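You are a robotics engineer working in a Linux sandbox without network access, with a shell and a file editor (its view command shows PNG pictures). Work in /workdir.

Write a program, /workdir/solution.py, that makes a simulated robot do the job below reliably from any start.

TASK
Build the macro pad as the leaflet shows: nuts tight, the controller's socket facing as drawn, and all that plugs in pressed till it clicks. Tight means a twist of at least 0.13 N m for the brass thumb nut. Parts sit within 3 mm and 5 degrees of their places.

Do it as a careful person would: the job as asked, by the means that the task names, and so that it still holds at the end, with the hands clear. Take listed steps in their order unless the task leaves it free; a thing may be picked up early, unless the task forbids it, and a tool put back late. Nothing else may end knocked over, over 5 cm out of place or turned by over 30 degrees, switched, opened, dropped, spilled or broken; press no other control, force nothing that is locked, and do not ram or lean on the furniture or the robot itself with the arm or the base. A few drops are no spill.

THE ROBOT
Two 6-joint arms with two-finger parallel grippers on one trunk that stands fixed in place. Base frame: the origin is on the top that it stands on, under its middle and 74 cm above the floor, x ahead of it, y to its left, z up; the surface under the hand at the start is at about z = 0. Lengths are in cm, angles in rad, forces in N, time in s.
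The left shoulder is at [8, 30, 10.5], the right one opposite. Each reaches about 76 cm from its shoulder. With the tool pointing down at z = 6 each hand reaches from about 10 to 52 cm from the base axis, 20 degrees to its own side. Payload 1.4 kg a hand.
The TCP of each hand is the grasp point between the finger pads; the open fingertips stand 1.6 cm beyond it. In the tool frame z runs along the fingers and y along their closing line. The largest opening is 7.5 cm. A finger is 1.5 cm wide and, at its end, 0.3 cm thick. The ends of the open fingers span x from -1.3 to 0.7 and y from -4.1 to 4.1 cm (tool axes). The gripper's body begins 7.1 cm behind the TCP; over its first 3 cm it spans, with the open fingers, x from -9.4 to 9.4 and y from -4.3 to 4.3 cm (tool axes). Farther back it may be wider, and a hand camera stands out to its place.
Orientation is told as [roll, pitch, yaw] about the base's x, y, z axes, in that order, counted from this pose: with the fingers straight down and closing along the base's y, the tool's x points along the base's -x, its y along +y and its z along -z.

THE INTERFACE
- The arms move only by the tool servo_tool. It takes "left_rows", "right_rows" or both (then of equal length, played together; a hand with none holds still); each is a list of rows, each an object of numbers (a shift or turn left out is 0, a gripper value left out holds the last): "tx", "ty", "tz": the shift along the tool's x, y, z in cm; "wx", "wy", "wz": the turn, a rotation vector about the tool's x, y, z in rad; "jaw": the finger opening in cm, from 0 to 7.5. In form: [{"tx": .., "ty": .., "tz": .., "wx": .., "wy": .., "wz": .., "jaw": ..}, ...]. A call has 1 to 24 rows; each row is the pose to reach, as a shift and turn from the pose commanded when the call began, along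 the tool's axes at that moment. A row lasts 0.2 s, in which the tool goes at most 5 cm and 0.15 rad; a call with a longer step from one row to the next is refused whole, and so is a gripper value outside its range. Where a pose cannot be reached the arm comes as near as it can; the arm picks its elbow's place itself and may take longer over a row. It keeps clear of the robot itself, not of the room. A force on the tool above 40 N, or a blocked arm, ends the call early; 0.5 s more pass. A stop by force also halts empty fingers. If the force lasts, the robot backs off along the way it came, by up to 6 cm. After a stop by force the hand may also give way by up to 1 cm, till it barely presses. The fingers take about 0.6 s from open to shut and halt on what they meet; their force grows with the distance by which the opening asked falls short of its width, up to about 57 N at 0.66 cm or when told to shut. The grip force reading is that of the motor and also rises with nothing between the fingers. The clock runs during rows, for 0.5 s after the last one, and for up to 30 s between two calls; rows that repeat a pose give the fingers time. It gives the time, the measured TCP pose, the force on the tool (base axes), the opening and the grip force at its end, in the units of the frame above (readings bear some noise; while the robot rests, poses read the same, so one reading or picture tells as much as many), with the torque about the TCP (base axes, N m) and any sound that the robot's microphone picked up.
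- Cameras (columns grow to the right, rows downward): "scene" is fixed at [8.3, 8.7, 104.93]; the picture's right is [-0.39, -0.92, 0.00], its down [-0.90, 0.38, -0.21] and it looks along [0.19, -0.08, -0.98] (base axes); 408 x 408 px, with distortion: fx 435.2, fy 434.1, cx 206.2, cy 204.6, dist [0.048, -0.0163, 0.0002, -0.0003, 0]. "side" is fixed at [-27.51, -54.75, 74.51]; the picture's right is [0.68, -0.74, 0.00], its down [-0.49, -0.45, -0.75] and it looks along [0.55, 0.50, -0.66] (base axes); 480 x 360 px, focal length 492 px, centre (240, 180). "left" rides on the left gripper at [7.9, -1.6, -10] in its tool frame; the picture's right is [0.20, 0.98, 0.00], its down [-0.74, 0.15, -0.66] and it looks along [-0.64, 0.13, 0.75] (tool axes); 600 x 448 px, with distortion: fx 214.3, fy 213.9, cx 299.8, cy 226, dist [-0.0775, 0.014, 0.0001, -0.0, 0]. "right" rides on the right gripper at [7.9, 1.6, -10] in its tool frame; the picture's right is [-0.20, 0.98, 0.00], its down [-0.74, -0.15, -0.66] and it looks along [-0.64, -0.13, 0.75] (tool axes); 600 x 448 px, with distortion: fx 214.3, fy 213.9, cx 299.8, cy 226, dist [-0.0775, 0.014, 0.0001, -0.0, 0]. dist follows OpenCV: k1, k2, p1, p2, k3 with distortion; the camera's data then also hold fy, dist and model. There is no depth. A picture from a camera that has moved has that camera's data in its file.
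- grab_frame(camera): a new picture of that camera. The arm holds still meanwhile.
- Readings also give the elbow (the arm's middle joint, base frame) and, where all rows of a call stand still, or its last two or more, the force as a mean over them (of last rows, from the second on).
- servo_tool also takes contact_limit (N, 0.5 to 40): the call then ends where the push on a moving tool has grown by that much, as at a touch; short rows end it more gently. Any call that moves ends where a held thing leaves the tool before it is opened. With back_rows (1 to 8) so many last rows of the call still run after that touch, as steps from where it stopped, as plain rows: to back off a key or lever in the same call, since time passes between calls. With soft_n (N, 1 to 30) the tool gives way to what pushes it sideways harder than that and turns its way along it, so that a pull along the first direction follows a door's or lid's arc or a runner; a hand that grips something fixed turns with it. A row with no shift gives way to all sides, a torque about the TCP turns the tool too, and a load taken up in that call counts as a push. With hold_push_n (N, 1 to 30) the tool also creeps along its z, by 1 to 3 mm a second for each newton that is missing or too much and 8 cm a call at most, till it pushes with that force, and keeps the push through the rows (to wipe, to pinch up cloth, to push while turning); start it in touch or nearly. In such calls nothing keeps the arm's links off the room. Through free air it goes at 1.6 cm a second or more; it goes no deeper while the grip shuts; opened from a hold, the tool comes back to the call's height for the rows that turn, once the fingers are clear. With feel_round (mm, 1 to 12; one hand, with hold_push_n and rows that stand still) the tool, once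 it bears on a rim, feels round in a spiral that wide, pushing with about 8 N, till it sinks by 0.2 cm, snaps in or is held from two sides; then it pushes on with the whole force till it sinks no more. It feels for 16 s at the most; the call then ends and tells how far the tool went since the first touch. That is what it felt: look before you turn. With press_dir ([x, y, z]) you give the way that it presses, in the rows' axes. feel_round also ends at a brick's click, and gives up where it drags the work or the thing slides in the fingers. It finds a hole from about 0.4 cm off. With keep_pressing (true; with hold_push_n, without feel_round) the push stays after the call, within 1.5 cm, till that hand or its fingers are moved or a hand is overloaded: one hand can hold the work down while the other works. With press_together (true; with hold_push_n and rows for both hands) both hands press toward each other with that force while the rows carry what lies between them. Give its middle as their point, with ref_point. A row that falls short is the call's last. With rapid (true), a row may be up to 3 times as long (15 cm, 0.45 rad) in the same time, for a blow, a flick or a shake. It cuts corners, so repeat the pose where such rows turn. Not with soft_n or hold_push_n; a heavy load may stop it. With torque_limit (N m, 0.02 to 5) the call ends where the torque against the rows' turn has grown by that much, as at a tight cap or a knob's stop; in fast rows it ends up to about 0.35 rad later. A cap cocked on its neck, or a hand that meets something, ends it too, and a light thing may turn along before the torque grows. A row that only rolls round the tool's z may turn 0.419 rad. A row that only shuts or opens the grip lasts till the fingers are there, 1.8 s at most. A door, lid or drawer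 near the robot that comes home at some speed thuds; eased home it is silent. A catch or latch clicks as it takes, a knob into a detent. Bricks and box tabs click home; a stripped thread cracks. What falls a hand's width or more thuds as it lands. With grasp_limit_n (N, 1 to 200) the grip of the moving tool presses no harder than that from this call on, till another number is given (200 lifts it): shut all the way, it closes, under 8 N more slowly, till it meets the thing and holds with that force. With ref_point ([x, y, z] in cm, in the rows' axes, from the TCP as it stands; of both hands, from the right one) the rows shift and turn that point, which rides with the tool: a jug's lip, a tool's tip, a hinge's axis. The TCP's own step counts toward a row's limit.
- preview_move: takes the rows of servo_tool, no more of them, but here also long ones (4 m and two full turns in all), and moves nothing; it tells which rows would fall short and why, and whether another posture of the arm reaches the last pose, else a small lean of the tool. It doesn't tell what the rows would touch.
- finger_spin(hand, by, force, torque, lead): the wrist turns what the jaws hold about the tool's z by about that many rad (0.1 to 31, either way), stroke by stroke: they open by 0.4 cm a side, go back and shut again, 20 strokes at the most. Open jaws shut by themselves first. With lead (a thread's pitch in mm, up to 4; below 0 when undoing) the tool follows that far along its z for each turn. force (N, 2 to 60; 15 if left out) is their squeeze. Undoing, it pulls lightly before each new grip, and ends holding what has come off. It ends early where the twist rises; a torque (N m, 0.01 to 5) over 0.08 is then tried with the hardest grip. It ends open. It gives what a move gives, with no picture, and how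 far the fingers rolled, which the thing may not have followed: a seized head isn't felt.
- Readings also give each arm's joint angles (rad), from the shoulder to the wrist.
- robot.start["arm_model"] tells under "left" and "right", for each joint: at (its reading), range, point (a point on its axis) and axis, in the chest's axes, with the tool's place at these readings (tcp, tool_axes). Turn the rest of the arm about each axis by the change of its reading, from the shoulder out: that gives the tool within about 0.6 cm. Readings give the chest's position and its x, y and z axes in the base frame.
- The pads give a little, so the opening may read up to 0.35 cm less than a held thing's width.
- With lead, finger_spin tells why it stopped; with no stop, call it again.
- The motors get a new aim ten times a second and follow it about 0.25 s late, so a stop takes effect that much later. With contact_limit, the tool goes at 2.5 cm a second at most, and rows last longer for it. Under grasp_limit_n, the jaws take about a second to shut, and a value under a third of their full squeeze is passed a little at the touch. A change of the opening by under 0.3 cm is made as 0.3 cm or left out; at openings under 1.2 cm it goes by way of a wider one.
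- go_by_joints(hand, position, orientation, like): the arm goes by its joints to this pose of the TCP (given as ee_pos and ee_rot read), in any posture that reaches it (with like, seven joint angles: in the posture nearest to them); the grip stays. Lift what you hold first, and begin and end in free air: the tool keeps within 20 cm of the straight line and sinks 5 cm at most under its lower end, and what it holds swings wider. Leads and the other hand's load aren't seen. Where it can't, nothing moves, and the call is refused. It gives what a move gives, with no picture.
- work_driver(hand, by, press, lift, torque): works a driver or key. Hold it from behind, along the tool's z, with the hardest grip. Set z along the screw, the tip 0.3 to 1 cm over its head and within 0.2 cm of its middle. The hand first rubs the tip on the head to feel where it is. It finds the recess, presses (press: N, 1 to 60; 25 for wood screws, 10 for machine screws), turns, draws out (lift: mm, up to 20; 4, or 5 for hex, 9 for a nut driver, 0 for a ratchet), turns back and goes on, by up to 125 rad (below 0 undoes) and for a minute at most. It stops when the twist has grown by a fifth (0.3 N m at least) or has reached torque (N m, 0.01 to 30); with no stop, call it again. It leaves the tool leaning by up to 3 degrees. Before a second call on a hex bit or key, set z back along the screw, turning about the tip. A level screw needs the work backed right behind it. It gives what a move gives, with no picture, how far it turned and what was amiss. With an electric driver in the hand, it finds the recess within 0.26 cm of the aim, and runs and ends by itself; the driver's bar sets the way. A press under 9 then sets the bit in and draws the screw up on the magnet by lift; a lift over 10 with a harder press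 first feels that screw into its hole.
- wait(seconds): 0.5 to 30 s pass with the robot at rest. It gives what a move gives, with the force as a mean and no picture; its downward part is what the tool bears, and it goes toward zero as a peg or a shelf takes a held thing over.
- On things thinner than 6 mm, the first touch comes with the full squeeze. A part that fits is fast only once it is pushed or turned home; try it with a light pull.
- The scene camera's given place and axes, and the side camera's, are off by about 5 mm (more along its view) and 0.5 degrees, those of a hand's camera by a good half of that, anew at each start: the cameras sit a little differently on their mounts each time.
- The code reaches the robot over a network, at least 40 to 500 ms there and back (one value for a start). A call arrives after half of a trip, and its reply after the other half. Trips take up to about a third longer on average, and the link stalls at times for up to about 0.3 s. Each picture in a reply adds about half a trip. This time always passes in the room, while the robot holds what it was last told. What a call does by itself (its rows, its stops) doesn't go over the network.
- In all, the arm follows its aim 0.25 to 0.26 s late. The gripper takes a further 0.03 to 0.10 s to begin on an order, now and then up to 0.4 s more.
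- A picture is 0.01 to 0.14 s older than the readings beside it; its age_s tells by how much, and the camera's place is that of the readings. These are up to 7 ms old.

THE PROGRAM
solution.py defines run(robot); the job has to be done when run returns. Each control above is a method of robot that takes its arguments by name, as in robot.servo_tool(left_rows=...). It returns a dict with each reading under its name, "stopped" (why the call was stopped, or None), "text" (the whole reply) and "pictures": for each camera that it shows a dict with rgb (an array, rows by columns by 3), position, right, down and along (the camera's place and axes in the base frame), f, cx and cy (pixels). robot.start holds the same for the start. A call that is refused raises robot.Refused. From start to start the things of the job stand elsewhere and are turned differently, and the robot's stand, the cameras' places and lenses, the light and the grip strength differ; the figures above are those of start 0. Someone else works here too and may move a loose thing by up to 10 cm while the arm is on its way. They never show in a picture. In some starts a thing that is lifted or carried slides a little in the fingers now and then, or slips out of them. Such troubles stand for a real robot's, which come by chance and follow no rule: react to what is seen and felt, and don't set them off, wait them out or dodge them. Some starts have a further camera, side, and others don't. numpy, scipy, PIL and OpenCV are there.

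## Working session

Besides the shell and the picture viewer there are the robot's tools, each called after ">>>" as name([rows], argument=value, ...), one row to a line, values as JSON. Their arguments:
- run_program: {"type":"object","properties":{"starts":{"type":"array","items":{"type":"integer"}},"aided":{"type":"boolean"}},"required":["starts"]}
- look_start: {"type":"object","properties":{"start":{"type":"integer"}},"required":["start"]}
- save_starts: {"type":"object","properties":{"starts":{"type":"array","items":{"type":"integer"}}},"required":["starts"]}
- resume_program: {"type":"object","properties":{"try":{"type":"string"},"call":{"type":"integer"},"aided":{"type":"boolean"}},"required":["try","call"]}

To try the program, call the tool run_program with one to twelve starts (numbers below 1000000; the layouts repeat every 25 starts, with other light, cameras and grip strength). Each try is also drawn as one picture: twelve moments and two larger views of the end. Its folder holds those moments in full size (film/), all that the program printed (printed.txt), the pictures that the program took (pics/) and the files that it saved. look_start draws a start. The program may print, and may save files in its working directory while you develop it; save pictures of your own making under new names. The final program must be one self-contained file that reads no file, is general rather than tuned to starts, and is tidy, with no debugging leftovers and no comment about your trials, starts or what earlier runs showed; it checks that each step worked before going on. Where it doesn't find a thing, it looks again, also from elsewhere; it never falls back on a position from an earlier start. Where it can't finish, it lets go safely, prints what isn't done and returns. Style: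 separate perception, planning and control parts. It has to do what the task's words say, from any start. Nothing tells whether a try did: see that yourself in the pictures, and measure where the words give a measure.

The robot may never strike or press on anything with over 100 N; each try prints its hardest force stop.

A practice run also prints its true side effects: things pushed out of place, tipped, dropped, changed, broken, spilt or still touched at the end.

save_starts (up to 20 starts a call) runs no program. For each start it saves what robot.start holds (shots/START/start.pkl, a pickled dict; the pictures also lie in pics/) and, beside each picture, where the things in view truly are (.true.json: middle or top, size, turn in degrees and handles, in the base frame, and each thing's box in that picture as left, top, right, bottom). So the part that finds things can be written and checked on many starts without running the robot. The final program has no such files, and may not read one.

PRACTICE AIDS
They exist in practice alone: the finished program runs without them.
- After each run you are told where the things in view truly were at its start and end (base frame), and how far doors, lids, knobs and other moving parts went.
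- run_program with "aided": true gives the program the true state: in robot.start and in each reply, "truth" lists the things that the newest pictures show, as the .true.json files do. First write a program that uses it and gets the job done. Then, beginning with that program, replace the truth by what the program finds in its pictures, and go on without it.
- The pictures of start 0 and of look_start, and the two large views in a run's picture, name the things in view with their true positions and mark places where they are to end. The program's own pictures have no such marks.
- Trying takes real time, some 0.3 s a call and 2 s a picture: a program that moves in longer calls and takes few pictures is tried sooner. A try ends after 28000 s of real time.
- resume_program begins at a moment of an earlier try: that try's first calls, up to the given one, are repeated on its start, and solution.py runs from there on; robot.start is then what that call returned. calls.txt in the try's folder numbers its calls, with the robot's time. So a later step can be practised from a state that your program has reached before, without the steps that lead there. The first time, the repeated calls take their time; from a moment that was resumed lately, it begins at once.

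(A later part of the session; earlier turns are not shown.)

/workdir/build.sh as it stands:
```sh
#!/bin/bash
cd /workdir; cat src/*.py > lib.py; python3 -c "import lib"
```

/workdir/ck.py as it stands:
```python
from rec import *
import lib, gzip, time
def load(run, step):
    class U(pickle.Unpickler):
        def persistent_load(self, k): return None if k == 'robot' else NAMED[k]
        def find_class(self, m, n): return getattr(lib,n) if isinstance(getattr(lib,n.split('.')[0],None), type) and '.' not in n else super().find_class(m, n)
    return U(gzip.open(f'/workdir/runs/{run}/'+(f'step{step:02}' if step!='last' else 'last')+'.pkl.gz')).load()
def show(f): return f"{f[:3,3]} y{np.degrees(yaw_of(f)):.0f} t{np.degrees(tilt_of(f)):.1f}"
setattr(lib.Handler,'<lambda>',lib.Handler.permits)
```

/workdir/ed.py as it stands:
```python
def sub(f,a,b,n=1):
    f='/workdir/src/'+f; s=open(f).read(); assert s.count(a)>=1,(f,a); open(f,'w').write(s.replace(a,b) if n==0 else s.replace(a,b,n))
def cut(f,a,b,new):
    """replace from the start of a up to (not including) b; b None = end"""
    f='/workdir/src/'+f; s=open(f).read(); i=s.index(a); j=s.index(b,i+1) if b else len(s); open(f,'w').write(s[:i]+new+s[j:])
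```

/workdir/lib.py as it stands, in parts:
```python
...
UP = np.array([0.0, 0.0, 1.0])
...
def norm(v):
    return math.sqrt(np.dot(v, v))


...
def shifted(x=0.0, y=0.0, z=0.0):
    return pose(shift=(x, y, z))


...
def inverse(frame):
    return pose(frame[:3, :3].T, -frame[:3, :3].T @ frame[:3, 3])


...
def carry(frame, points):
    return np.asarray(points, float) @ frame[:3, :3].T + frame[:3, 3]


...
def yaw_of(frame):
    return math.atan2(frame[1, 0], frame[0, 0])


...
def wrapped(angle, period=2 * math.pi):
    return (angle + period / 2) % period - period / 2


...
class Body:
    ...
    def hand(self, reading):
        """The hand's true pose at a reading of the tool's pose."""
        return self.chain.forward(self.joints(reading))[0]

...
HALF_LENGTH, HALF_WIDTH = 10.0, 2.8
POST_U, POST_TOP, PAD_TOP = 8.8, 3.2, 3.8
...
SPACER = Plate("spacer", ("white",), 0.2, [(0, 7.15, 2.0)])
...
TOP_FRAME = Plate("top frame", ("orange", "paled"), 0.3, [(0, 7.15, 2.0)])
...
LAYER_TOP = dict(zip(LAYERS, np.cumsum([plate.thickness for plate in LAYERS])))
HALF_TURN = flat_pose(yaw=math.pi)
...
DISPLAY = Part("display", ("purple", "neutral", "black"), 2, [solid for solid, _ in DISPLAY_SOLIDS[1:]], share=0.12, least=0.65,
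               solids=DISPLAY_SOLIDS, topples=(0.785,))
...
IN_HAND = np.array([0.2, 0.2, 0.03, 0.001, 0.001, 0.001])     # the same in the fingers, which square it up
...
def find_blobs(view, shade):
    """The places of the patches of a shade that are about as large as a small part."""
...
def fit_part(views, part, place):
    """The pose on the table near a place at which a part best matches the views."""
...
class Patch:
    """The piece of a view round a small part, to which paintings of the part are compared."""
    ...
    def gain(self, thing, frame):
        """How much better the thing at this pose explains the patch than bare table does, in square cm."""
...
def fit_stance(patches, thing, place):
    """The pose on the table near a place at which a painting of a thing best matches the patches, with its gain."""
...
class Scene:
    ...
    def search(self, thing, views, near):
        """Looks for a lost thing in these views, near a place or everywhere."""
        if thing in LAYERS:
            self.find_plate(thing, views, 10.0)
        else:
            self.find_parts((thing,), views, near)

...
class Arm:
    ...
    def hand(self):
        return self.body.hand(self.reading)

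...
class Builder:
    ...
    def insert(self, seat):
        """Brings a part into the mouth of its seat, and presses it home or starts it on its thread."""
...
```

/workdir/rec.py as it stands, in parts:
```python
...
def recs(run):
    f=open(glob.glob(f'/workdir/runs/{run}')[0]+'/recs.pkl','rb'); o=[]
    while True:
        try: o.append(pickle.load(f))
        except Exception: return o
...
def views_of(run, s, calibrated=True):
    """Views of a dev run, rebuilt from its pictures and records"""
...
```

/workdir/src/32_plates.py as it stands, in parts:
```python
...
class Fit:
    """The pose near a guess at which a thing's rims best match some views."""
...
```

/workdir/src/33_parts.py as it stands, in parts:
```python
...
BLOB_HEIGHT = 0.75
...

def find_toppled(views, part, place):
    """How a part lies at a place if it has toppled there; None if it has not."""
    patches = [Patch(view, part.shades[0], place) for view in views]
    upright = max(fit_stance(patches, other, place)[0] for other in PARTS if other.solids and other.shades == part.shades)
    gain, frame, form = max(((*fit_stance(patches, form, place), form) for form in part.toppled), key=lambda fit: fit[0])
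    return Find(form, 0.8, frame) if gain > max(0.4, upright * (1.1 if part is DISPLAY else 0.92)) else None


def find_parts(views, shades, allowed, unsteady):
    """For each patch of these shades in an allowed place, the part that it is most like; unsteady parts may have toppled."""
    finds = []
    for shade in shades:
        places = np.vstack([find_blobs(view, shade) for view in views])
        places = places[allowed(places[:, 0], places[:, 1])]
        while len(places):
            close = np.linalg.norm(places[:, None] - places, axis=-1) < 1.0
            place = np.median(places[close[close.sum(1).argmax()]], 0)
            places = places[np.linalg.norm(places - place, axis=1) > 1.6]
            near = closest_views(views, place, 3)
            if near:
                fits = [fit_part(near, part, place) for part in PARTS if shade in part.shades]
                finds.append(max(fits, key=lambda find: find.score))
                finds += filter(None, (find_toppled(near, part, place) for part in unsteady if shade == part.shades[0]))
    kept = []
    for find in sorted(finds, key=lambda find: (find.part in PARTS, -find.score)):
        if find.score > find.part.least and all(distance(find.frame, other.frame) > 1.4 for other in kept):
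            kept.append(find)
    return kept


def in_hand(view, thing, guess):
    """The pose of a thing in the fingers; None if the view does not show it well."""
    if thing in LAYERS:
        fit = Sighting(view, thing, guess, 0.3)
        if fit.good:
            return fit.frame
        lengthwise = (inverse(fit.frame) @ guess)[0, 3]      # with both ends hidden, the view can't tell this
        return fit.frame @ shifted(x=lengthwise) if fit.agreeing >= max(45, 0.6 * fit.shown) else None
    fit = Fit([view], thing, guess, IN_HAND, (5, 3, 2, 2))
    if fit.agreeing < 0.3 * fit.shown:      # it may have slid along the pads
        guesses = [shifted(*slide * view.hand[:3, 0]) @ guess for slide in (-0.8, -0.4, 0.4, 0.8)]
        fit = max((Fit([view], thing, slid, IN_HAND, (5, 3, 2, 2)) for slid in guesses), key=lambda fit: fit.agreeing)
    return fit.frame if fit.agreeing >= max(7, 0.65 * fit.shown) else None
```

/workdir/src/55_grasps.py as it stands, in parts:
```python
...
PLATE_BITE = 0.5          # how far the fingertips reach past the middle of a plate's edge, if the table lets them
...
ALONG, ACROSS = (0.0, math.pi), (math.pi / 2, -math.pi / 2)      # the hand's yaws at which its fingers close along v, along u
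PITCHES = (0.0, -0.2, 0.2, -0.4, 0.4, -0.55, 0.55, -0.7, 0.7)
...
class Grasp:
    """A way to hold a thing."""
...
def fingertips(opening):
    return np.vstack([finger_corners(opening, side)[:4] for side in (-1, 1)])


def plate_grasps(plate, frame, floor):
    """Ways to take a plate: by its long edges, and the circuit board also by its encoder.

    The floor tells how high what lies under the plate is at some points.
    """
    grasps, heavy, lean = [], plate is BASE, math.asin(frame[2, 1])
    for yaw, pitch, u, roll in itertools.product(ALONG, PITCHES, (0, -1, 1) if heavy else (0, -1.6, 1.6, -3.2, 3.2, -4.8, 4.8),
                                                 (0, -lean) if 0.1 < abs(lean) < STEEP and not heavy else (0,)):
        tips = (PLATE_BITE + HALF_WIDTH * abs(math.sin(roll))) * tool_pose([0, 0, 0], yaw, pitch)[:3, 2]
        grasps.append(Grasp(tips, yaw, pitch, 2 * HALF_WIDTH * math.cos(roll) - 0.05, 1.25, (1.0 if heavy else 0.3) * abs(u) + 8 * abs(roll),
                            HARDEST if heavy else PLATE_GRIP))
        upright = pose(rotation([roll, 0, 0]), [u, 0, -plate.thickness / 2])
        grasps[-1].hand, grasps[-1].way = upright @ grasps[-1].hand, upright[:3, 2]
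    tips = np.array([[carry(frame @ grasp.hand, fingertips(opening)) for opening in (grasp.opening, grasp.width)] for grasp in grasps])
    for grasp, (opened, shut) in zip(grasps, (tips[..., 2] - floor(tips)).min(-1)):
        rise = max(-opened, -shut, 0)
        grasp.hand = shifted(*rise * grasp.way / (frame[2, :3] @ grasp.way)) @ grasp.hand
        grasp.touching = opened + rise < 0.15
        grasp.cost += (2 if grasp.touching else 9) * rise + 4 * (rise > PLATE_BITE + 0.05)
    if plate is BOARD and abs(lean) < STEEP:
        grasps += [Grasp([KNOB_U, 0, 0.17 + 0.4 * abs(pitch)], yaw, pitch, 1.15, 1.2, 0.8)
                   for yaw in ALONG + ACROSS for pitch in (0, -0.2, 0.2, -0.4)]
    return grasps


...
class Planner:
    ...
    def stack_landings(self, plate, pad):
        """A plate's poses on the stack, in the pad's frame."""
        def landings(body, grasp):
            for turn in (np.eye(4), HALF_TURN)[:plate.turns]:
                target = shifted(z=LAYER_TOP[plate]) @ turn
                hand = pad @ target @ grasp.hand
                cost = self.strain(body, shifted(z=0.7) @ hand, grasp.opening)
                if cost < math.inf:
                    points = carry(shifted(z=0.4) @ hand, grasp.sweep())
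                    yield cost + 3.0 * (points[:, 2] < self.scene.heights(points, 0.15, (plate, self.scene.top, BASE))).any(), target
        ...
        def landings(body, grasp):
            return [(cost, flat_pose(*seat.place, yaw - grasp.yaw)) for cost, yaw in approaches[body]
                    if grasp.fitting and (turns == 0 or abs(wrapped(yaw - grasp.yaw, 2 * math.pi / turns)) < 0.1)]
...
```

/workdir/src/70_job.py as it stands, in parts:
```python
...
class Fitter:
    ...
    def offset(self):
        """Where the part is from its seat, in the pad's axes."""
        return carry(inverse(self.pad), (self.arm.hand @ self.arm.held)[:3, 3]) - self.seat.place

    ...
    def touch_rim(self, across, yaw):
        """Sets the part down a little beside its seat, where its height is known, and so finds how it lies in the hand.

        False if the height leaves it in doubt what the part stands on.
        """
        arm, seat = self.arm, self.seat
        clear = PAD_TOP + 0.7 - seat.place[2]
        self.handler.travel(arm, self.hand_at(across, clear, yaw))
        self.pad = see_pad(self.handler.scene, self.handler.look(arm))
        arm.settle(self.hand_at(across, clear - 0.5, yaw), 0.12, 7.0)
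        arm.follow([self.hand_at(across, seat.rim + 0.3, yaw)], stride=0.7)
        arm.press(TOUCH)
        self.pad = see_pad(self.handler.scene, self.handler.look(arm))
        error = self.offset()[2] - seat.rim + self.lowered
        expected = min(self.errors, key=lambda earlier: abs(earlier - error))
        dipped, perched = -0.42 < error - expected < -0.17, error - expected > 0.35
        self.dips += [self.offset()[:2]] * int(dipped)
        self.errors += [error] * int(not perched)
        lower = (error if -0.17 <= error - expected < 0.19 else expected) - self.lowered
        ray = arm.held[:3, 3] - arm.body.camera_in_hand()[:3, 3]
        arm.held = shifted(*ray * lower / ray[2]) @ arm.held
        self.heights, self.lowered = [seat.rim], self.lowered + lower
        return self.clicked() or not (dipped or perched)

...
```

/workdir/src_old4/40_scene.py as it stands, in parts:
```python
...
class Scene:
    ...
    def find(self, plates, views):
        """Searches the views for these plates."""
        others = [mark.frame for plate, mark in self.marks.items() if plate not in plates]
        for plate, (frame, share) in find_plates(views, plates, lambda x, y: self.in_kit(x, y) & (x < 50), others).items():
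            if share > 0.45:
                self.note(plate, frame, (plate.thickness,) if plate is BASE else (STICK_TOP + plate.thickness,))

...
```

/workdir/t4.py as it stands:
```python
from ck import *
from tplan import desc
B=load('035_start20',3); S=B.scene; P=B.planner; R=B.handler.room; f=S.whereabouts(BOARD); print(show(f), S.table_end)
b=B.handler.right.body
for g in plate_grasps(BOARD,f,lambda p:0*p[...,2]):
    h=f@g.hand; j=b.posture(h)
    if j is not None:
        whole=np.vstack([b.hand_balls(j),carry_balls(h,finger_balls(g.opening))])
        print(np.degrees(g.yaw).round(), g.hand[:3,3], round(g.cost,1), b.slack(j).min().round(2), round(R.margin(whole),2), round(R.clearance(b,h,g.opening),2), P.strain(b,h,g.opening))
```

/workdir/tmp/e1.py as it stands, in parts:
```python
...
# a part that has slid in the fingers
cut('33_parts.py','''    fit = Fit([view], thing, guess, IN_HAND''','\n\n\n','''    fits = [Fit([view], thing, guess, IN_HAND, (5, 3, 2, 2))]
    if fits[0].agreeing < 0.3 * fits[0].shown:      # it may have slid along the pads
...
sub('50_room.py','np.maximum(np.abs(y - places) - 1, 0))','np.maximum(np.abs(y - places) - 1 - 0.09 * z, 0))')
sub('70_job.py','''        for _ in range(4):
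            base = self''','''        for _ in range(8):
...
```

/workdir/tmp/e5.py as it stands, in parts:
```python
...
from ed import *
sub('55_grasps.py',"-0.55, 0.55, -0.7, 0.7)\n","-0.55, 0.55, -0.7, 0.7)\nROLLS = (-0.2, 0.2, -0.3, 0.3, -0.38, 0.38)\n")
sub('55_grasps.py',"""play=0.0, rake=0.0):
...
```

```bash
cd /workdir; cat > tmp/t6.py <<'E'
import sys; sys.path.insert(0,'/workdir')
from ck import *
import os
for d in sorted(glob.glob('/workdir/runs/062*')+glob.glob('/workdir/runs/059*')):
    run=d.split('/')[-1]; s=int(run.split('start')[1])
    R=recs(run); V=views_of(run,s); n=0; line=f'{run[:3]} {s} '
    for i,r in enumerate(R[:len(V)]):
        T=[t for t in r['truth'] if 'display' in t['name']]
        if r['step']==13 and r['where']=='inspect' and T and T[0]['tilt']<3 and n==0:
            v=V[i]; t=T[0]; c=np.array(t['centre']); n=1
            b=find_blobs(v,'purple'); b=b[np.linalg.norm(b-c,axis=1)<2]
            p=np.median(b,0) if len(b) else c
            f=fit_part([v],DISPLAY,p); t0=time.time(); g,fr=fit_stance([Patch(v,'purple',p)],DISPLAY,p)
            e=lambda F:f"{carry(inverse(F),c)[:2]} {wrapped(t['yaw']-np.degrees(yaw_of(F)),180):.1f}"
            line+=f"edge {e(f.frame)} s{f.score:.2f} paint {e(fr)} g{g:.1f} |"
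        if r['thing']=='display' and n in (1,2,3):
            v=V[i]; n+=1; guess=v.hand@r['held']; P=Patch(v,'purple',guess[:3,3]+[0,0,.6])
            xs=np.arange(-1,1.01,.05); G=[P.gain(DISPLAY,shifted(*x*v.hand[:3,0])@guess) for x in xs]
            fit=Fit([v],DISPLAY,guess,IN_HAND,(5,3,2,2))
            tr=(np.array(T[0]['centre'])-guess[:3,3])@v.hand[:3,0] if T else np.nan
            line+=f" {r['where'][:4]} e{(fit.frame-guess)[:3,3]@v.hand[:3,0]:.2f} {fit.agreeing}/{fit.shown} p{xs[np.argmax(G)]:.2f} g{max(G):.1f}/{G[20]:.1f} T{tr:.2f};"
    if n: print(line)
E
python3 tmp/t6.py; sed -n 1,95p src/32_plates.py
```

```text
059 31 edge [-0.1  -0.08] -0.3 s0.94 paint [-0.08 -0.15] 0.1 g1.3 | take e-0.01 22/23 p-0.05 g1.1/1.1 T-0.18; touc e0.03 14/23 p-0.15 g1.1/1.1 T0.03; touc e0.01 20/23 p-0.15 g1.2/1.1 T0.01;
059 35 edge [-0.02  0.03] -0.6 s0.95 paint [-0.01 -0.02] -1.1 g1.5 | take e-0.13 18/22 p-0.20 g1.3/0.9 T-0.07; touc e-0.02 5/22 p-0.10 g1.4/1.4 T0.17; touc e0.02 13/23 p-0.10 g1.2/1.1 T0.15;
059 39 edge [ 0.28 -0.13] -6.6 s0.84 paint [ 0.15 -0.05] 0.0 g1.8 | take e-0.09 21/22 p-0.10 g1.1/1.0 T-0.03; touc e0.05 4/22 p-0.15 g1.3/1.2 T-0.01; touc e0.03 15/22 p-0.15 g1.5/1.5 T0.09;
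059 40 edge [-0.07  0.05] 0.4 s0.94 paint [-0.06  0.09] -0.2 g1.3 | take e-0.16 18/23 p-0.20 g1.1/0.5 T-0.21; touc e0.26 11/23 p-0.15 g1.1/0.9 T-0.03; touc e0.02 12/23 p-0.15 g1.0/1.0 T0.07;
059 41 edge [-0.03 -0.19] -1.1 s0.91 paint [-0.   -0.21] -0.1 g1.2 | take e-0.32 10/12 p-0.30 g0.5/0.1 T-0.56; take e-0.15 11/21 p-0.20 g1.0/0.6 T-0.14; touc e-0.17 14/21 p-0.25 g1.0/0.7 T-0.01;
059 43 edge [-0.13 -0.04] 0.7 s0.94 paint [-0.13 -0.04] 0.2 g1.6 | take e-0.15 21/22 p-0.20 g1.3/0.8 T0.02; touc e0.01 6/22 p-0.10 g1.4/1.2 T0.09; touc e0.01 14/22 p-0.10 g1.3/1.3 T0.08;
059 44 edge [-0.02  0.1 ] -0.7 s0.95 paint [-0.04  0.14] 0.4 g1.4 | take e-0.08 17/21 p-0.15 g1.2/0.9 T-0.05; touc e-0.05 15/21 p-0.10 g1.3/1.2 T0.06; touc e0.06 18/21 p-0.05 g1.5/1.5 T0.22;
059 47 edge [-0.07 -0.01] 0.6 s0.95 paint [-0.04 -0.03] 0.4 g1.7 | take e-0.03 23/23 p-0.05 g1.4/1.3 T-0.07; touc e0.02 21/23 p-0.15 g1.2/1.1 T-0.10; touc e-0.03 21/23 p-0.15 g1.2/1.1 T-0.08;
059 49 edge [-0.01 -0.12] -0.0 s0.94 paint [-0.02 -0.09] -0.3 g1.9 | take e-0.18 14/24 p-0.30 g1.0/0.4 T-0.02; take e-0.15 21/23 p-0.15 g1.2/0.7 T-0.05; take e-0.03 23/23 p-0.05 g1.3/1.2 T-0.05;
059 51 edge [0.15 0.16] 0.5 s0.96 paint [0.16 0.13] 1.1 g1.4 | take e0.04 22/23 p0.00 g1.1/1.1 T0.17; touc e-0.01 23/23 p-0.10 g1.1/0.9 T0.17; touc e0.03 21/23 p-0.15 g1.1/1.0 T0.23;
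062 52 edge [-0.14 -0.09] 0.5 s0.95 paint [0.14 0.04] -0.0 g1.2 | take e-0.17 22/22 p-0.20 g1.1/0.5 T-0.27; touc e-0.03 11/22 p-0.15 g1.1/1.0 T-0.11; touc e0.01 23/23 p-0.15 g1.2/1.1 T-0.07;
062 53 edge [-0.2   0.02] -0.3 s0.93 paint [-0.15  0.03] -1.3 g1.5 | take e-0.03 21/21 p-0.05 g1.2/1.1 T-0.14; take e0.01 21/21 p0.00 g1.2/1.2 T-0.12; touc e0.28 13/24 p-0.20 g1.1/1.0 T-0.02;
062 54 edge [-0.25  0.13] -0.2 s0.97 paint [-0.25  0.09] 0.2 g1.4 | take e-0.26 23/23 p-0.30 g1.3/0.4 T-0.26; touc e0.02 4/23 p-0.10 g1.5/1.3 T0.22; touc e0.04 14/23 p-0.15 g1.4/1.4 T0.24;
062 55 edge [0.05 0.08] -0.1 s0.94 paint [0.07 0.03] -0.7 g1.5 | take e-0.05 17/21 p-0.10 g1.2/1.0 T0.11; touc e-0.05 17/21 p-0.15 g1.2/1.1 T0.24; touc e0.07 18/23 p-0.05 g1.3/1.3 T0.26;
062 64 edge [ 0.29 -0.17] -7.3 s0.82 paint [ 0.11 -0.1 ] 1.5 g1.5 | take e0.00 0/22 p-0.65 g0.9/-0.6 T-0.71; touc e-0.11 1/22 p-0.75 g1.2/0.2 T-0.65; touc e-0.02 15/28 p-1.00 g0.8/-0.2 T-1.20;
062 65 edge [-0.07  0.02] -0.4 s0.91 paint [0.02 0.07] 1.3 g1.5 | take e-0.01 14/16 p-0.10 g1.0/1.0 T0.09; take e0.08 17/22 p0.05 g1.2/1.1 T0.07; touc e0.02 14/22 p-0.15 g1.2/1.1 T0.03;
062 67 edge [-0.07 -0.12] -0.2 s0.95 paint [-0.09 -0.09] -0.7 g1.4 | take e-0.00 21/22 p0.00 g1.2/1.2 T-0.09; touc e0.01 4/22 p-0.15 g1.3/1.1 T-0.02; touc e0.01 15/22 p-0.10 g1.2/1.2 T-0.00;
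062 70 edge [-0.02  0.  ] 0.1 s0.97 paint [-0.04  0.05] 1.1 g1.1 | take e-0.03 20/23 p-0.05 g1.1/1.0 T0.05; touc e0.00 6/23 p-0.10 g1.0/0.8 T0.18; touc e0.02 15/23 p-0.15 g0.9/0.9 T0.12;
062 72 edge [0.02 0.06] -0.0 s0.95 paint [ 0.   -0.16] 0.4 g1.4 | take e0.05 19/22 p-0.05 g1.2/1.2 T-0.09; touc e0.04 3/22 p-0.10 g1.2/1.1 T-0.19; touc e-0.01 14/22 p-0.15 g1.6/1.5 T-0.01;
062 75 edge [-0.02  0.08] -2.8 s0.84 paint [0.03 0.13] -0.8 g1.1 | take e0.12 15/22 p0.15 g-0.1/-0.2 T0.39; take e-0.01 22/22 p0.00 g1.3/1.3 T0.09; touc e-0.00 4/22 p-0.15 g1.3/1.2 T0.17;
062 76 edge [0.25 0.17] 0.6 s0.95 paint [0.25 0.14] 0.9 g1.3 | take e0.00 23/23 p0.00 g1.2/1.2 T0.24; touc e0.03 24/24 p-0.15 g1.1/1.0 T0.27; touc e-0.02 21/23 p-0.15 g1.2/1.1 T0.24;
# ================================================================ perception: plates

TONE_BLUR = np.array([0.12, 0.04, 0.04], np.float32)
PALE = ("grey", "white")      # shades that can be taken for one another
LEANS = ((0, 0), (0.25, 0), (-0.25, 0), (0, 0.1), (0, -0.1), (0.6, 0), (-0.6, 0))      # about u and v, to start from
EDGE_MIX = np.array([[0.33, 0.33, 0.33], [1.0, 0, -0.85], [-0.6, 1.1, -0.5]], np.float32).T


def likeness(tone, *shades):
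    """How well tones match any of these shades, from 0 to 1."""
    ranges = [np.array(SHADES[shade], np.float32).T for shade in shades]
    beyond = [np.maximum(np.maximum(low - tone, tone - high), 0) / TONE_BLUR for low, high in ranges]
    return np.exp(-0.5 * np.min([(far * far).sum(-1) for far in beyond], 0))


def steps_along(profiles, width):
    """At each place of the profiles, the mean over the samples before it less that over those after it."""
    kernel = np.r_[np.ones(width), 0, -np.ones(width)].astype(np.float32) / width
    return cv2.filter2D(profiles, -1, kernel[None], borderType=cv2.BORDER_REPLICATE)


def trace_rims(view, thing, frame, reach):
    """Looks for a thing's rims within reach (pixels) of where its pose puts them.

    Gives, for the samples that the view shows: how the pose moves each across its rim, how far it
    is from the rim in the picture, that distance's spread (infinite where no rim is seen).
    """
    to_camera = inverse(view.camera) @ frame

    def seen(local):
        return view.lens.project(carry(to_camera, local))

    points, across, flank, vague = thing.outline(seen, reach >= 4)
    pixels = seen(points)
    keep = view.shows(pixels, 3) if len(points) else np.zeros(0, bool)
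    if keep.sum() < 4:
        return np.zeros((0, 6)), np.zeros(0), np.zeros(0)
    points, pixels, across, flank, vague = (values[keep] for values in (points, pixels, across, flank, vague))

    pitch = 0.5 if reach < 4 else 1.0
    offsets = np.arange(-math.ceil(reach / pitch) - 4, math.ceil(reach / pitch) + 5) * pitch
    line = pixels[:, None] + across[:, None] * offsets[:, None]
    rgb = sample(view.rgb, line)
    step = steps_along(likeness(tones(rgb), *thing.shades), 4)
    if reach < 4:
        slope = np.linalg.norm(steps_along(rgb @ EDGE_MIX, 1), axis=-1)
        worth = slope * np.clip(cv2.dilate(step, np.ones((1, 5))) / 0.3, 0, 1) / 3.0
    else:
        worth = step * 3.0 * np.exp(-0.5 * (offsets / reach) ** 2)
    worth = worth * view.shows(line, 2)
    rows, best = np.arange(len(worth)), worth[:, 4:-4].argmax(1) + 4
    before, peak, after = (worth[rows, best + i] for i in (-1, 0, 1))
    found = (peak > 1.0) & (peak >= before) & (peak >= after)
    gaps = offsets[best] + pitch * 0.5 * (before - after) / np.minimum(before - 2 * peak + after, -1e-6)
    spreads = (0.3 + 1.0 / np.maximum(peak, 1.0) + 1.2 * flank) if reach < 4 else reach / 4 + flank / 2
    moves = np.stack([((seen(points + 1e-3 * axis) - pixels) * across).sum(1) / 1e-3 for axis in np.eye(3)], 1)
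    return np.hstack([moves, np.cross(points, moves)]), np.where(found, gaps, 0), np.where(found, spreads * vague, np.inf)


def rim_equations(effect, gaps, spreads, prior_firm, prior_pull):
    """Normal equations of the rim samples, with those that disagree with the rest weighed down."""
    step = np.zeros(6)
    for _ in range(4):
        weights = 1 / (spreads ** 2 + (gaps - effect @ step) ** 2)
        weights *= 1 / (1 + ((gaps - effect @ step) / (3 * spreads)) ** 2)
        firm, pull = effect.T @ (effect * weights[:, None]), -effect.T @ (weights * gaps)
        step = -np.linalg.solve(firm + prior_firm, pull + prior_pull)
    agreeing = np.isfinite(spreads) & (np.abs(gaps - effect @ step) < 2 * spreads)
    return firm, pull, step, agreeing


class Fit:
    """The pose near a guess at which a thing's rims best match some views."""

    def __init__(self, views, thing, guess, spread, reaches):
        self.frame, prior = guess, np.diag(np.asarray(spread, float) ** -2)
        for reach in reaches:
            traces = [trace_rims(view, thing, self.frame, reach) for view in views]
            effect, gaps, spreads = (np.concatenate(part) for part in zip(*traces))
            prior_pull = prior @ twist_of(inverse(guess) @ self.frame)
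            self.firm, pull, step, agreeing = rim_equations(effect, gaps, spreads, prior, prior_pull)
            self.frame = self.frame @ twisted(step)
        self.pull = pull + self.firm @ step
        self.agreeing, self.shown = int(agreeing.sum()), len(agreeing)      # how many samples agree, and of how many
        crosswise = agreeing[np.abs(effect[:, 0]) > np.abs(effect[:, 1])]
        self.anchored = crosswise.sum() >= 3                                # whether they fix its place lengthwise
        self.good = self.anchored and self.agreeing >= 25 and agreeing.mean() > 0.45 and crosswise.mean() >= 0.35
        self.refuted = self.shown >= 50 and agreeing.mean() < (0.3 if self.anchored else 0.55)


class Sighting(Fit):
    """What one view tells about a plate's pose relative to its camera."""

    def __init__(self, view, plate, guess, spread):
        super().__init__([view], plate, guess, spread * np.array([1, 1, 1, 0.12, 0.08, 0.08]), (8, 5, 3, 2, 2))
```

```bash
cd /workdir; python3 - <<'E'
import glob,re
for d in sorted(glob.glob('runs/062*')+glob.glob('runs/059*')):
    step=''
    for l in open(d+'/log.txt'):
        if '=====' in l: step=l.split('=====')[1].split('(')[0]
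        m=re.search(r'in hand (ok|NO) (\d+)/(\d+) \[ *(\S+)',l)
        if m and int(m[3])<45 and abs(float(m[4]))>0.33 and (m[1]=='ok' or 'display' not in step): print(d[5:8],d[14:],step[:28],re.sub(' +',' ',l[7:130].strip()).replace('true-bel','tb'))
E
```

```text
059 31  15 plug in the yellow switc c567 in hand ok 8/12 [-0.42 0. 0.07 -0. 0. 0. ] tb [-0.28 0.25 0.32] dy-0 tilt11
059 39  14 plug in the red switch  c802 in hand NO 7/24 [ 0.6 -0.04 -0. -0. 0. 0. ] tb [0.05 0.08 0.11] dy0 tilt0
059 41  18 plug in the red keycap  c775 in hand NO 8/26 [ 0.92 0.22 0. 0. -0. 0. ] tb [0.05 0.17 0.08] dy0 tilt0
059 41  22 plug in the knob  c888 in hand NO 2/27 [ 0.97 -0.16 0. -0. -0. -0. ] true ?
059 47  16 plug in the green switch c597 in hand NO 5/24 [ 0.7 -0. -0. 0. 0. -0. ] tb [0.18 0.03 0.08] dy-0 tilt2
059 47  17 plug in the blue switch  c657 in hand NO 5/23 [ 0.5 -0. -0. 0. 0. -0. ] tb [0.21 0.11 0.29] dy3 tilt35
059 47  17 plug in the blue switch  c663 in hand NO 4/23 [ 0.51 -0. -0. 0. 0. -0. ] tb [0.23 0.19 0.31] dy2 tilt35
062 52  17 plug in the blue switch  c686 in hand NO 6/27 [ 0.54 0.04 -0. 0. 0. -0. ] tb [0.06 0.01 0.13] dy1 tilt2
062 53  22 plug in the knob  c956 in hand NO 0/25 [ 0.8 0. 0. -0. 0. -0. ] true ?
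062 53  22 plug in the knob  c996 in hand NO 1/29 [ 0.89 -0.19 -0. -0. -0. -0. ] true ?
062 54  15 plug in the yellow switc c640 in hand ok 0/25 [ 0.8 0. -0. 0. 0. 0. ] tb [-0.05 0.21 0.26] dy-1 tilt3
062 55  16 plug in the green switch c821 in hand NO 6/24 [ 0.63 0.12 -0. 0. 0. 0. ] tb [-0.06 -0.1 0.01] dy-0 tilt0
062 55  20 plug in the green keycap c934 in hand NO 4/26 [ 0.76 -0. -0. 0. 0. -0. ] true ?
062 64  13 plug in the display  c586 in hand ok 19/27 [ 0.58 0.08 0. 0. 0. -0. ] tb [1.23 0.09 0.04] dy6 tilt0
062 65  22 plug in the knob  c961 in hand NO 1/25 [0.82 0.02 0. 0. 0. 0. ] true ?
062 65  22 plug in the knob  c965 in hand NO 8/29 [ 1.19 -0.07 0. -0. -0. 0. ] true ?
062 67  20 plug in the green keycap c880 in hand ok 3/22 [ 0.75 0. -0. -0. 0. 0. ] tb [ 0.14 -0.35 0.15] dy0 tilt0
062 67  20 plug in the green keycap c894 in hand ok 3/22 [ 0.76 0. -0. -0. 0. 0. ] tb [ 0.06 -0.43 0.15] dy-1 tilt1
062 70  22 plug in the knob  c751 in hand NO 4/27 [ 0.92 0.25 0. -0. -0. 0. ] true ?
062 70  22 plug in the knob  c755 in hand NO 3/26 [ 0.68 0.04 -0. 0. 0. -0. ] true ?
```

```bash
cd /workdir; python3 - <<'E'
from ed import *
sub('33_parts.py','''                finds.append(max(fits, key=lambda find: find.score))
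''','''                finds.append(refined(max(fits, key=lambda find: find.score), near))
''')
sub('33_parts.py','''def find_toppled(''','''def refined(find, views):
    """A find with its best pose: the display's dark rims mislead, so it is placed by its painting."""
    if find.part is not DISPLAY or find.score < DISPLAY.least:
        return find
    _, frame = fit_stance([Patch(view, "purple", find.frame[:3, 3] + BLOB_HEIGHT * UP) for view in views], DISPLAY, find.frame[:3, 3])
    return find._replace(frame=frame)


def find_toppled(''')
cut('33_parts.py','''    fit = Fit([view], thing, guess, IN_HAND, (5, 3, 2, 2))
    if fit.agreeing < 0.3''',None,'''    slides = [shifted(*slide * view.hand[:3, 0]) @ guess for slide in np.arange(-10, 11) / 10]      # along the pads
    fit, share, painted = Fit([view], thing, guess, IN_HAND, (5, 3, 2, 2)), 0.65, None
    if thing is DISPLAY:
        patch = Patch(view, "purple", guess[:3, 3] + 0.6 * UP)
        gains = [patch.gain(thing, slid) for slid in slides]
        if max(gains) > max(gains[10] + 0.45, 0.7):
            painted = shifted(*0.08 * view.hand[:3, 0]) @ slides[np.argmax(gains)]
            fit = Fit([view], thing, painted, IN_HAND, (3, 2, 2))
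    elif fit.agreeing < 0.3 * fit.shown:
        fit, share = max((Fit([view], thing, slid, IN_HAND, (5, 3, 2, 2)) for slid in slides[2::4]), key=lambda fit: fit.agreeing), 0.75
    return fit.frame if fit.agreeing >= max(7, share * fit.shown) else painted


''')
# plates
sub('55_grasps.py','(0, -lean) if 0.1','(0, -lean / 2, -lean) if 0.1')
sub('55_grasps.py','''    tips = np.array([[carry(frame @ grasp.hand''','''    if plate in (SPACER, TOP_FRAME) and abs(lean) < 0.1:
        grasps += [Grasp([u, v, -plate.thickness / 2 - PLATE_BITE], yaw, pitch, 0.75, 1.25, 3.8 + 0.3 * abs(u), fitting=False)
                   for u, v, yaw, pitch in itertools.product((0, -2, 2), (-2.4, 2.4), ALONG, PITCHES[:5])]
    tips = np.array([[carry(frame @ grasp.hand''')
sub('55_grasps.py','''by its long edges, and the circuit board also by its encoder.''','''by its long edges, an open one also by one rail, and the circuit board also by its encoder.''')
sub('55_grasps.py','''        def landings(body, grasp):
            for turn in (np.eye(4), HALF_TURN)[:plate.turns]:
''','''        def landings(body, grasp):
            tips, bed = carry(grasp.hand, fingertips(grasp.width)), LAYER_TOP[plate] - plate.thickness
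            under = -plate.thickness - tips[np.abs(tips[:, 1]) < HALF_WIDTH - 0.05, 2]      # how far the fingers reach in under it
            for turn in (np.eye(4), HALF_TURN)[:plate.turns] if grasp.fitting and (bed + under < POST_TOP - 0.7).all() else ():
''')
sub('70_job.py','''        dipped, perched = -0.42 < error - expected < -0.17, error - expected > 0.35
        self.dips += [self.offset()[:2]] * int(dipped)
        self.errors += [error] * int(not perched)
''','''        dipped, astray = -0.42 < error - expected < -0.17, not -max(0.42, seat.drop + 0.2) < error - expected < 0.35
        self.dips += [self.offset()[:2]] * int(dipped)
        self.errors += [error] * int(not astray)
''')
sub('70_job.py','not (dipped or perched)','not (dipped or astray)')
E
./build.sh; for s in 55 67 72 65 53; do echo "# $s"; grep -E "=====.*(plug|start the)|seek False|TROUBLE" runs/062_start$s/log.txt | grep -B1 -E "seek False|TROUBLE" | grep -v "^--" | cut -c8-62 | tr '\n' ';' | sed 's/  */ /g'; echo; done
```

```text
# 55
c420 ===== 12 plug in the controller (real 1556 s, cpu ;c467 seek False 14 [ 0.13 -0.06 0.51] [-0.3 -0.02 ;c489 seek False 14 [ 0.03 -0.11 0.5 ] [-0.06 0.03 ;c511 seek False 14 [0.14 0.03 0.51] [-0.16 0.06 0.5;c532 seek False 14 [ 0.06 -0.13 0.45] [-0.01 0.03 ;c532 TROUBLE the controller does not go into its seat [;c656 ===== 15 plug in the yellow switch (real 2409 s, c;c697 seek False 14 [ 0.04 -0.11 0.48] [-0.11 -0.16 ;c719 seek False 14 [-0.05 -0.3 0.52] [ 0.01 -0.16 ;c740 seek False 14 [-0.15 -0.02 0.48] [ 0.1 -0.15 ;c761 seek False 14 [-0.04 -0.16 0.51] [ 0.05 -0.1 ;c761 TROUBLE the yellow switch does not go into its sea;c914 ===== 20 plug in the green keycap (real 3225 s, cp;c948 seek False 14 [0.05 0.08 0.31] [-0.04 0.06 0.3;
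# 67
c324 ===== 10 start the second nut (real 1005 s, cpu 32;c335 TROUBLE something beside the nut is in the fingers;c570 ===== 14 plug in the red switch (real 1758 s, cpu ;c602 seek False 14 [-0.03 -0.13 0.5 ] [-0.04 -0.04 ;c624 seek False 14 [0.01 0.08 0.49] [-0.01 -0.18 0.4;c645 seek False 14 [-0.01 0. 0.5 ] [-0. -0.09 ;c855 ===== 20 plug in the green keycap (real 2436 s, cp;c908 seek False 14 [0.26 0.09 0.32] [0.41 0.07 0.33] ;
# 72
c204 TROUBLE the top frame has slipped ['thread', 'look;c231 TROUBLE the top frame has slipped ['lay', 'lower',;c270 ===== 8 start the first nut (real 789 s, cpu 37);c282 TROUBLE the fingers have missed the nut ['attempt';c630 ===== 14 plug in the red switch (real 1870 s, cpu ;c668 seek False 14 [-0.12 0.06 0.5 ] [ 0.07 -0.01 ;
# 65
c150 TROUBLE the spacer has slipped ['thread', 'look_pa;c237 TROUBLE the top frame does not lie flat on the sta;c496 ===== 12 plug in the controller (real 1590 s, cpu ;c522 TROUBLE the controller has slipped ['insert', 'tou;c573 ===== 13 plug in the display (real 1794 s, cpu 42);c619 TROUBLE the display has slipped ['put_aside', 'put;c681 seek False 14 [-0.03 -0.05 0.4 ] [ 0.02 -0.03 ;
# 53
c50 TROUBLE the base has slipped ['set_up_base', 'put_a;c93 TROUBLE the cork sheet has slipped ['thread', 'look;c673 ===== 15 plug in the yellow switch (real 2015 s, c;c691 TROUBLE the yellow switch has slipped ['insert', ';c944 ===== 22 plug in the knob (real 2575 s, cpu 65);c988 seek False 42 [-0.18 0.02 1.04] [-0.17 -0.01 ;
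```

```bash
cd /workdir && ls && wc -l src/*.py lib.py && cat tmp/t4.py
```

```text
__pycache__
build.sh
ck.py
col.py
dev.py
devtail.py
ed.py
fing.py
harness.py
leaf.py
lg.sh
lib.py
mkdev.sh
mkexp.sh
pics
prep.py
rec.py
runs
shots
show.py
snap
solution.py
src
src_old4
src_old5
src_old6
src_old7
src_old8
st.py
start0
study1.py
study2.py
study3.py
t.py
t2.py
t2b.py
t3.py
t4.py
t5.py
t6.py
tab.py
tmp
toff.py
toff2.py
tpa.py
tparts.py
tpb.py
tpc.py
tplan.py
v
vw.py
    12 src/00_head.py
   106 src/10_geometry.py
   177 src/20_kinematics.py
   205 src/25_kit.py
   256 src/30_view.py
   199 src/32_plates.py
   175 src/33_parts.py
   131 src/34_atlas.py
   254 src/40_scene.py
   200 src/50_room.py
   452 src/55_grasps.py
   165 src/60_arm.py
   288 src/65_handler.py
   332 src/70_job.py
  2952 lib.py
  5904 total
import sys; sys.path.insert(0,'/workdir')
from ck import *
B=load('062_start76',20); P=B.planner; P.permits=lambda m: True; S=B.scene
print(S.leaflets[5:14])
for part,f in ((KNOB,S.whereabouts(KNOB)),(CAPS['green'],S.whereabouts(CAPS['green']))):
    print(show(f)); body=P.bodies[0]; out=[]
    for g in part_grasps(part,False):
        h=f@g.hand; j=body.posture(h,-0.3); h2=shifted(*3.5*f[:3,:3]@g.way)@h; j2=body.posture(h2,-0.3)
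        if j is not None and j2 is not None:
            q=body.chain.solve(body.reading_for(h),True); q2=body.chain.solve(body.reading_for(h2),True)
            out.append((round(P.room.clearance(body,h,g.opening),2),round(P.room.clearance(body,h2,g.opening),2),round(body.slack(j).min(),2),round(body.slack(j2).min(),2),round(np.degrees(g.yaw)),(f[:3,:3]@g.way)[:2].round(2).tolist(), 'q3',np.r_[j[2],q[2],j2[2],q2[2]], round(g.cost,1)))
    [print('  ',*o) for o in sorted(out,key=lambda o:-min(o[:2]))[:14]]
```

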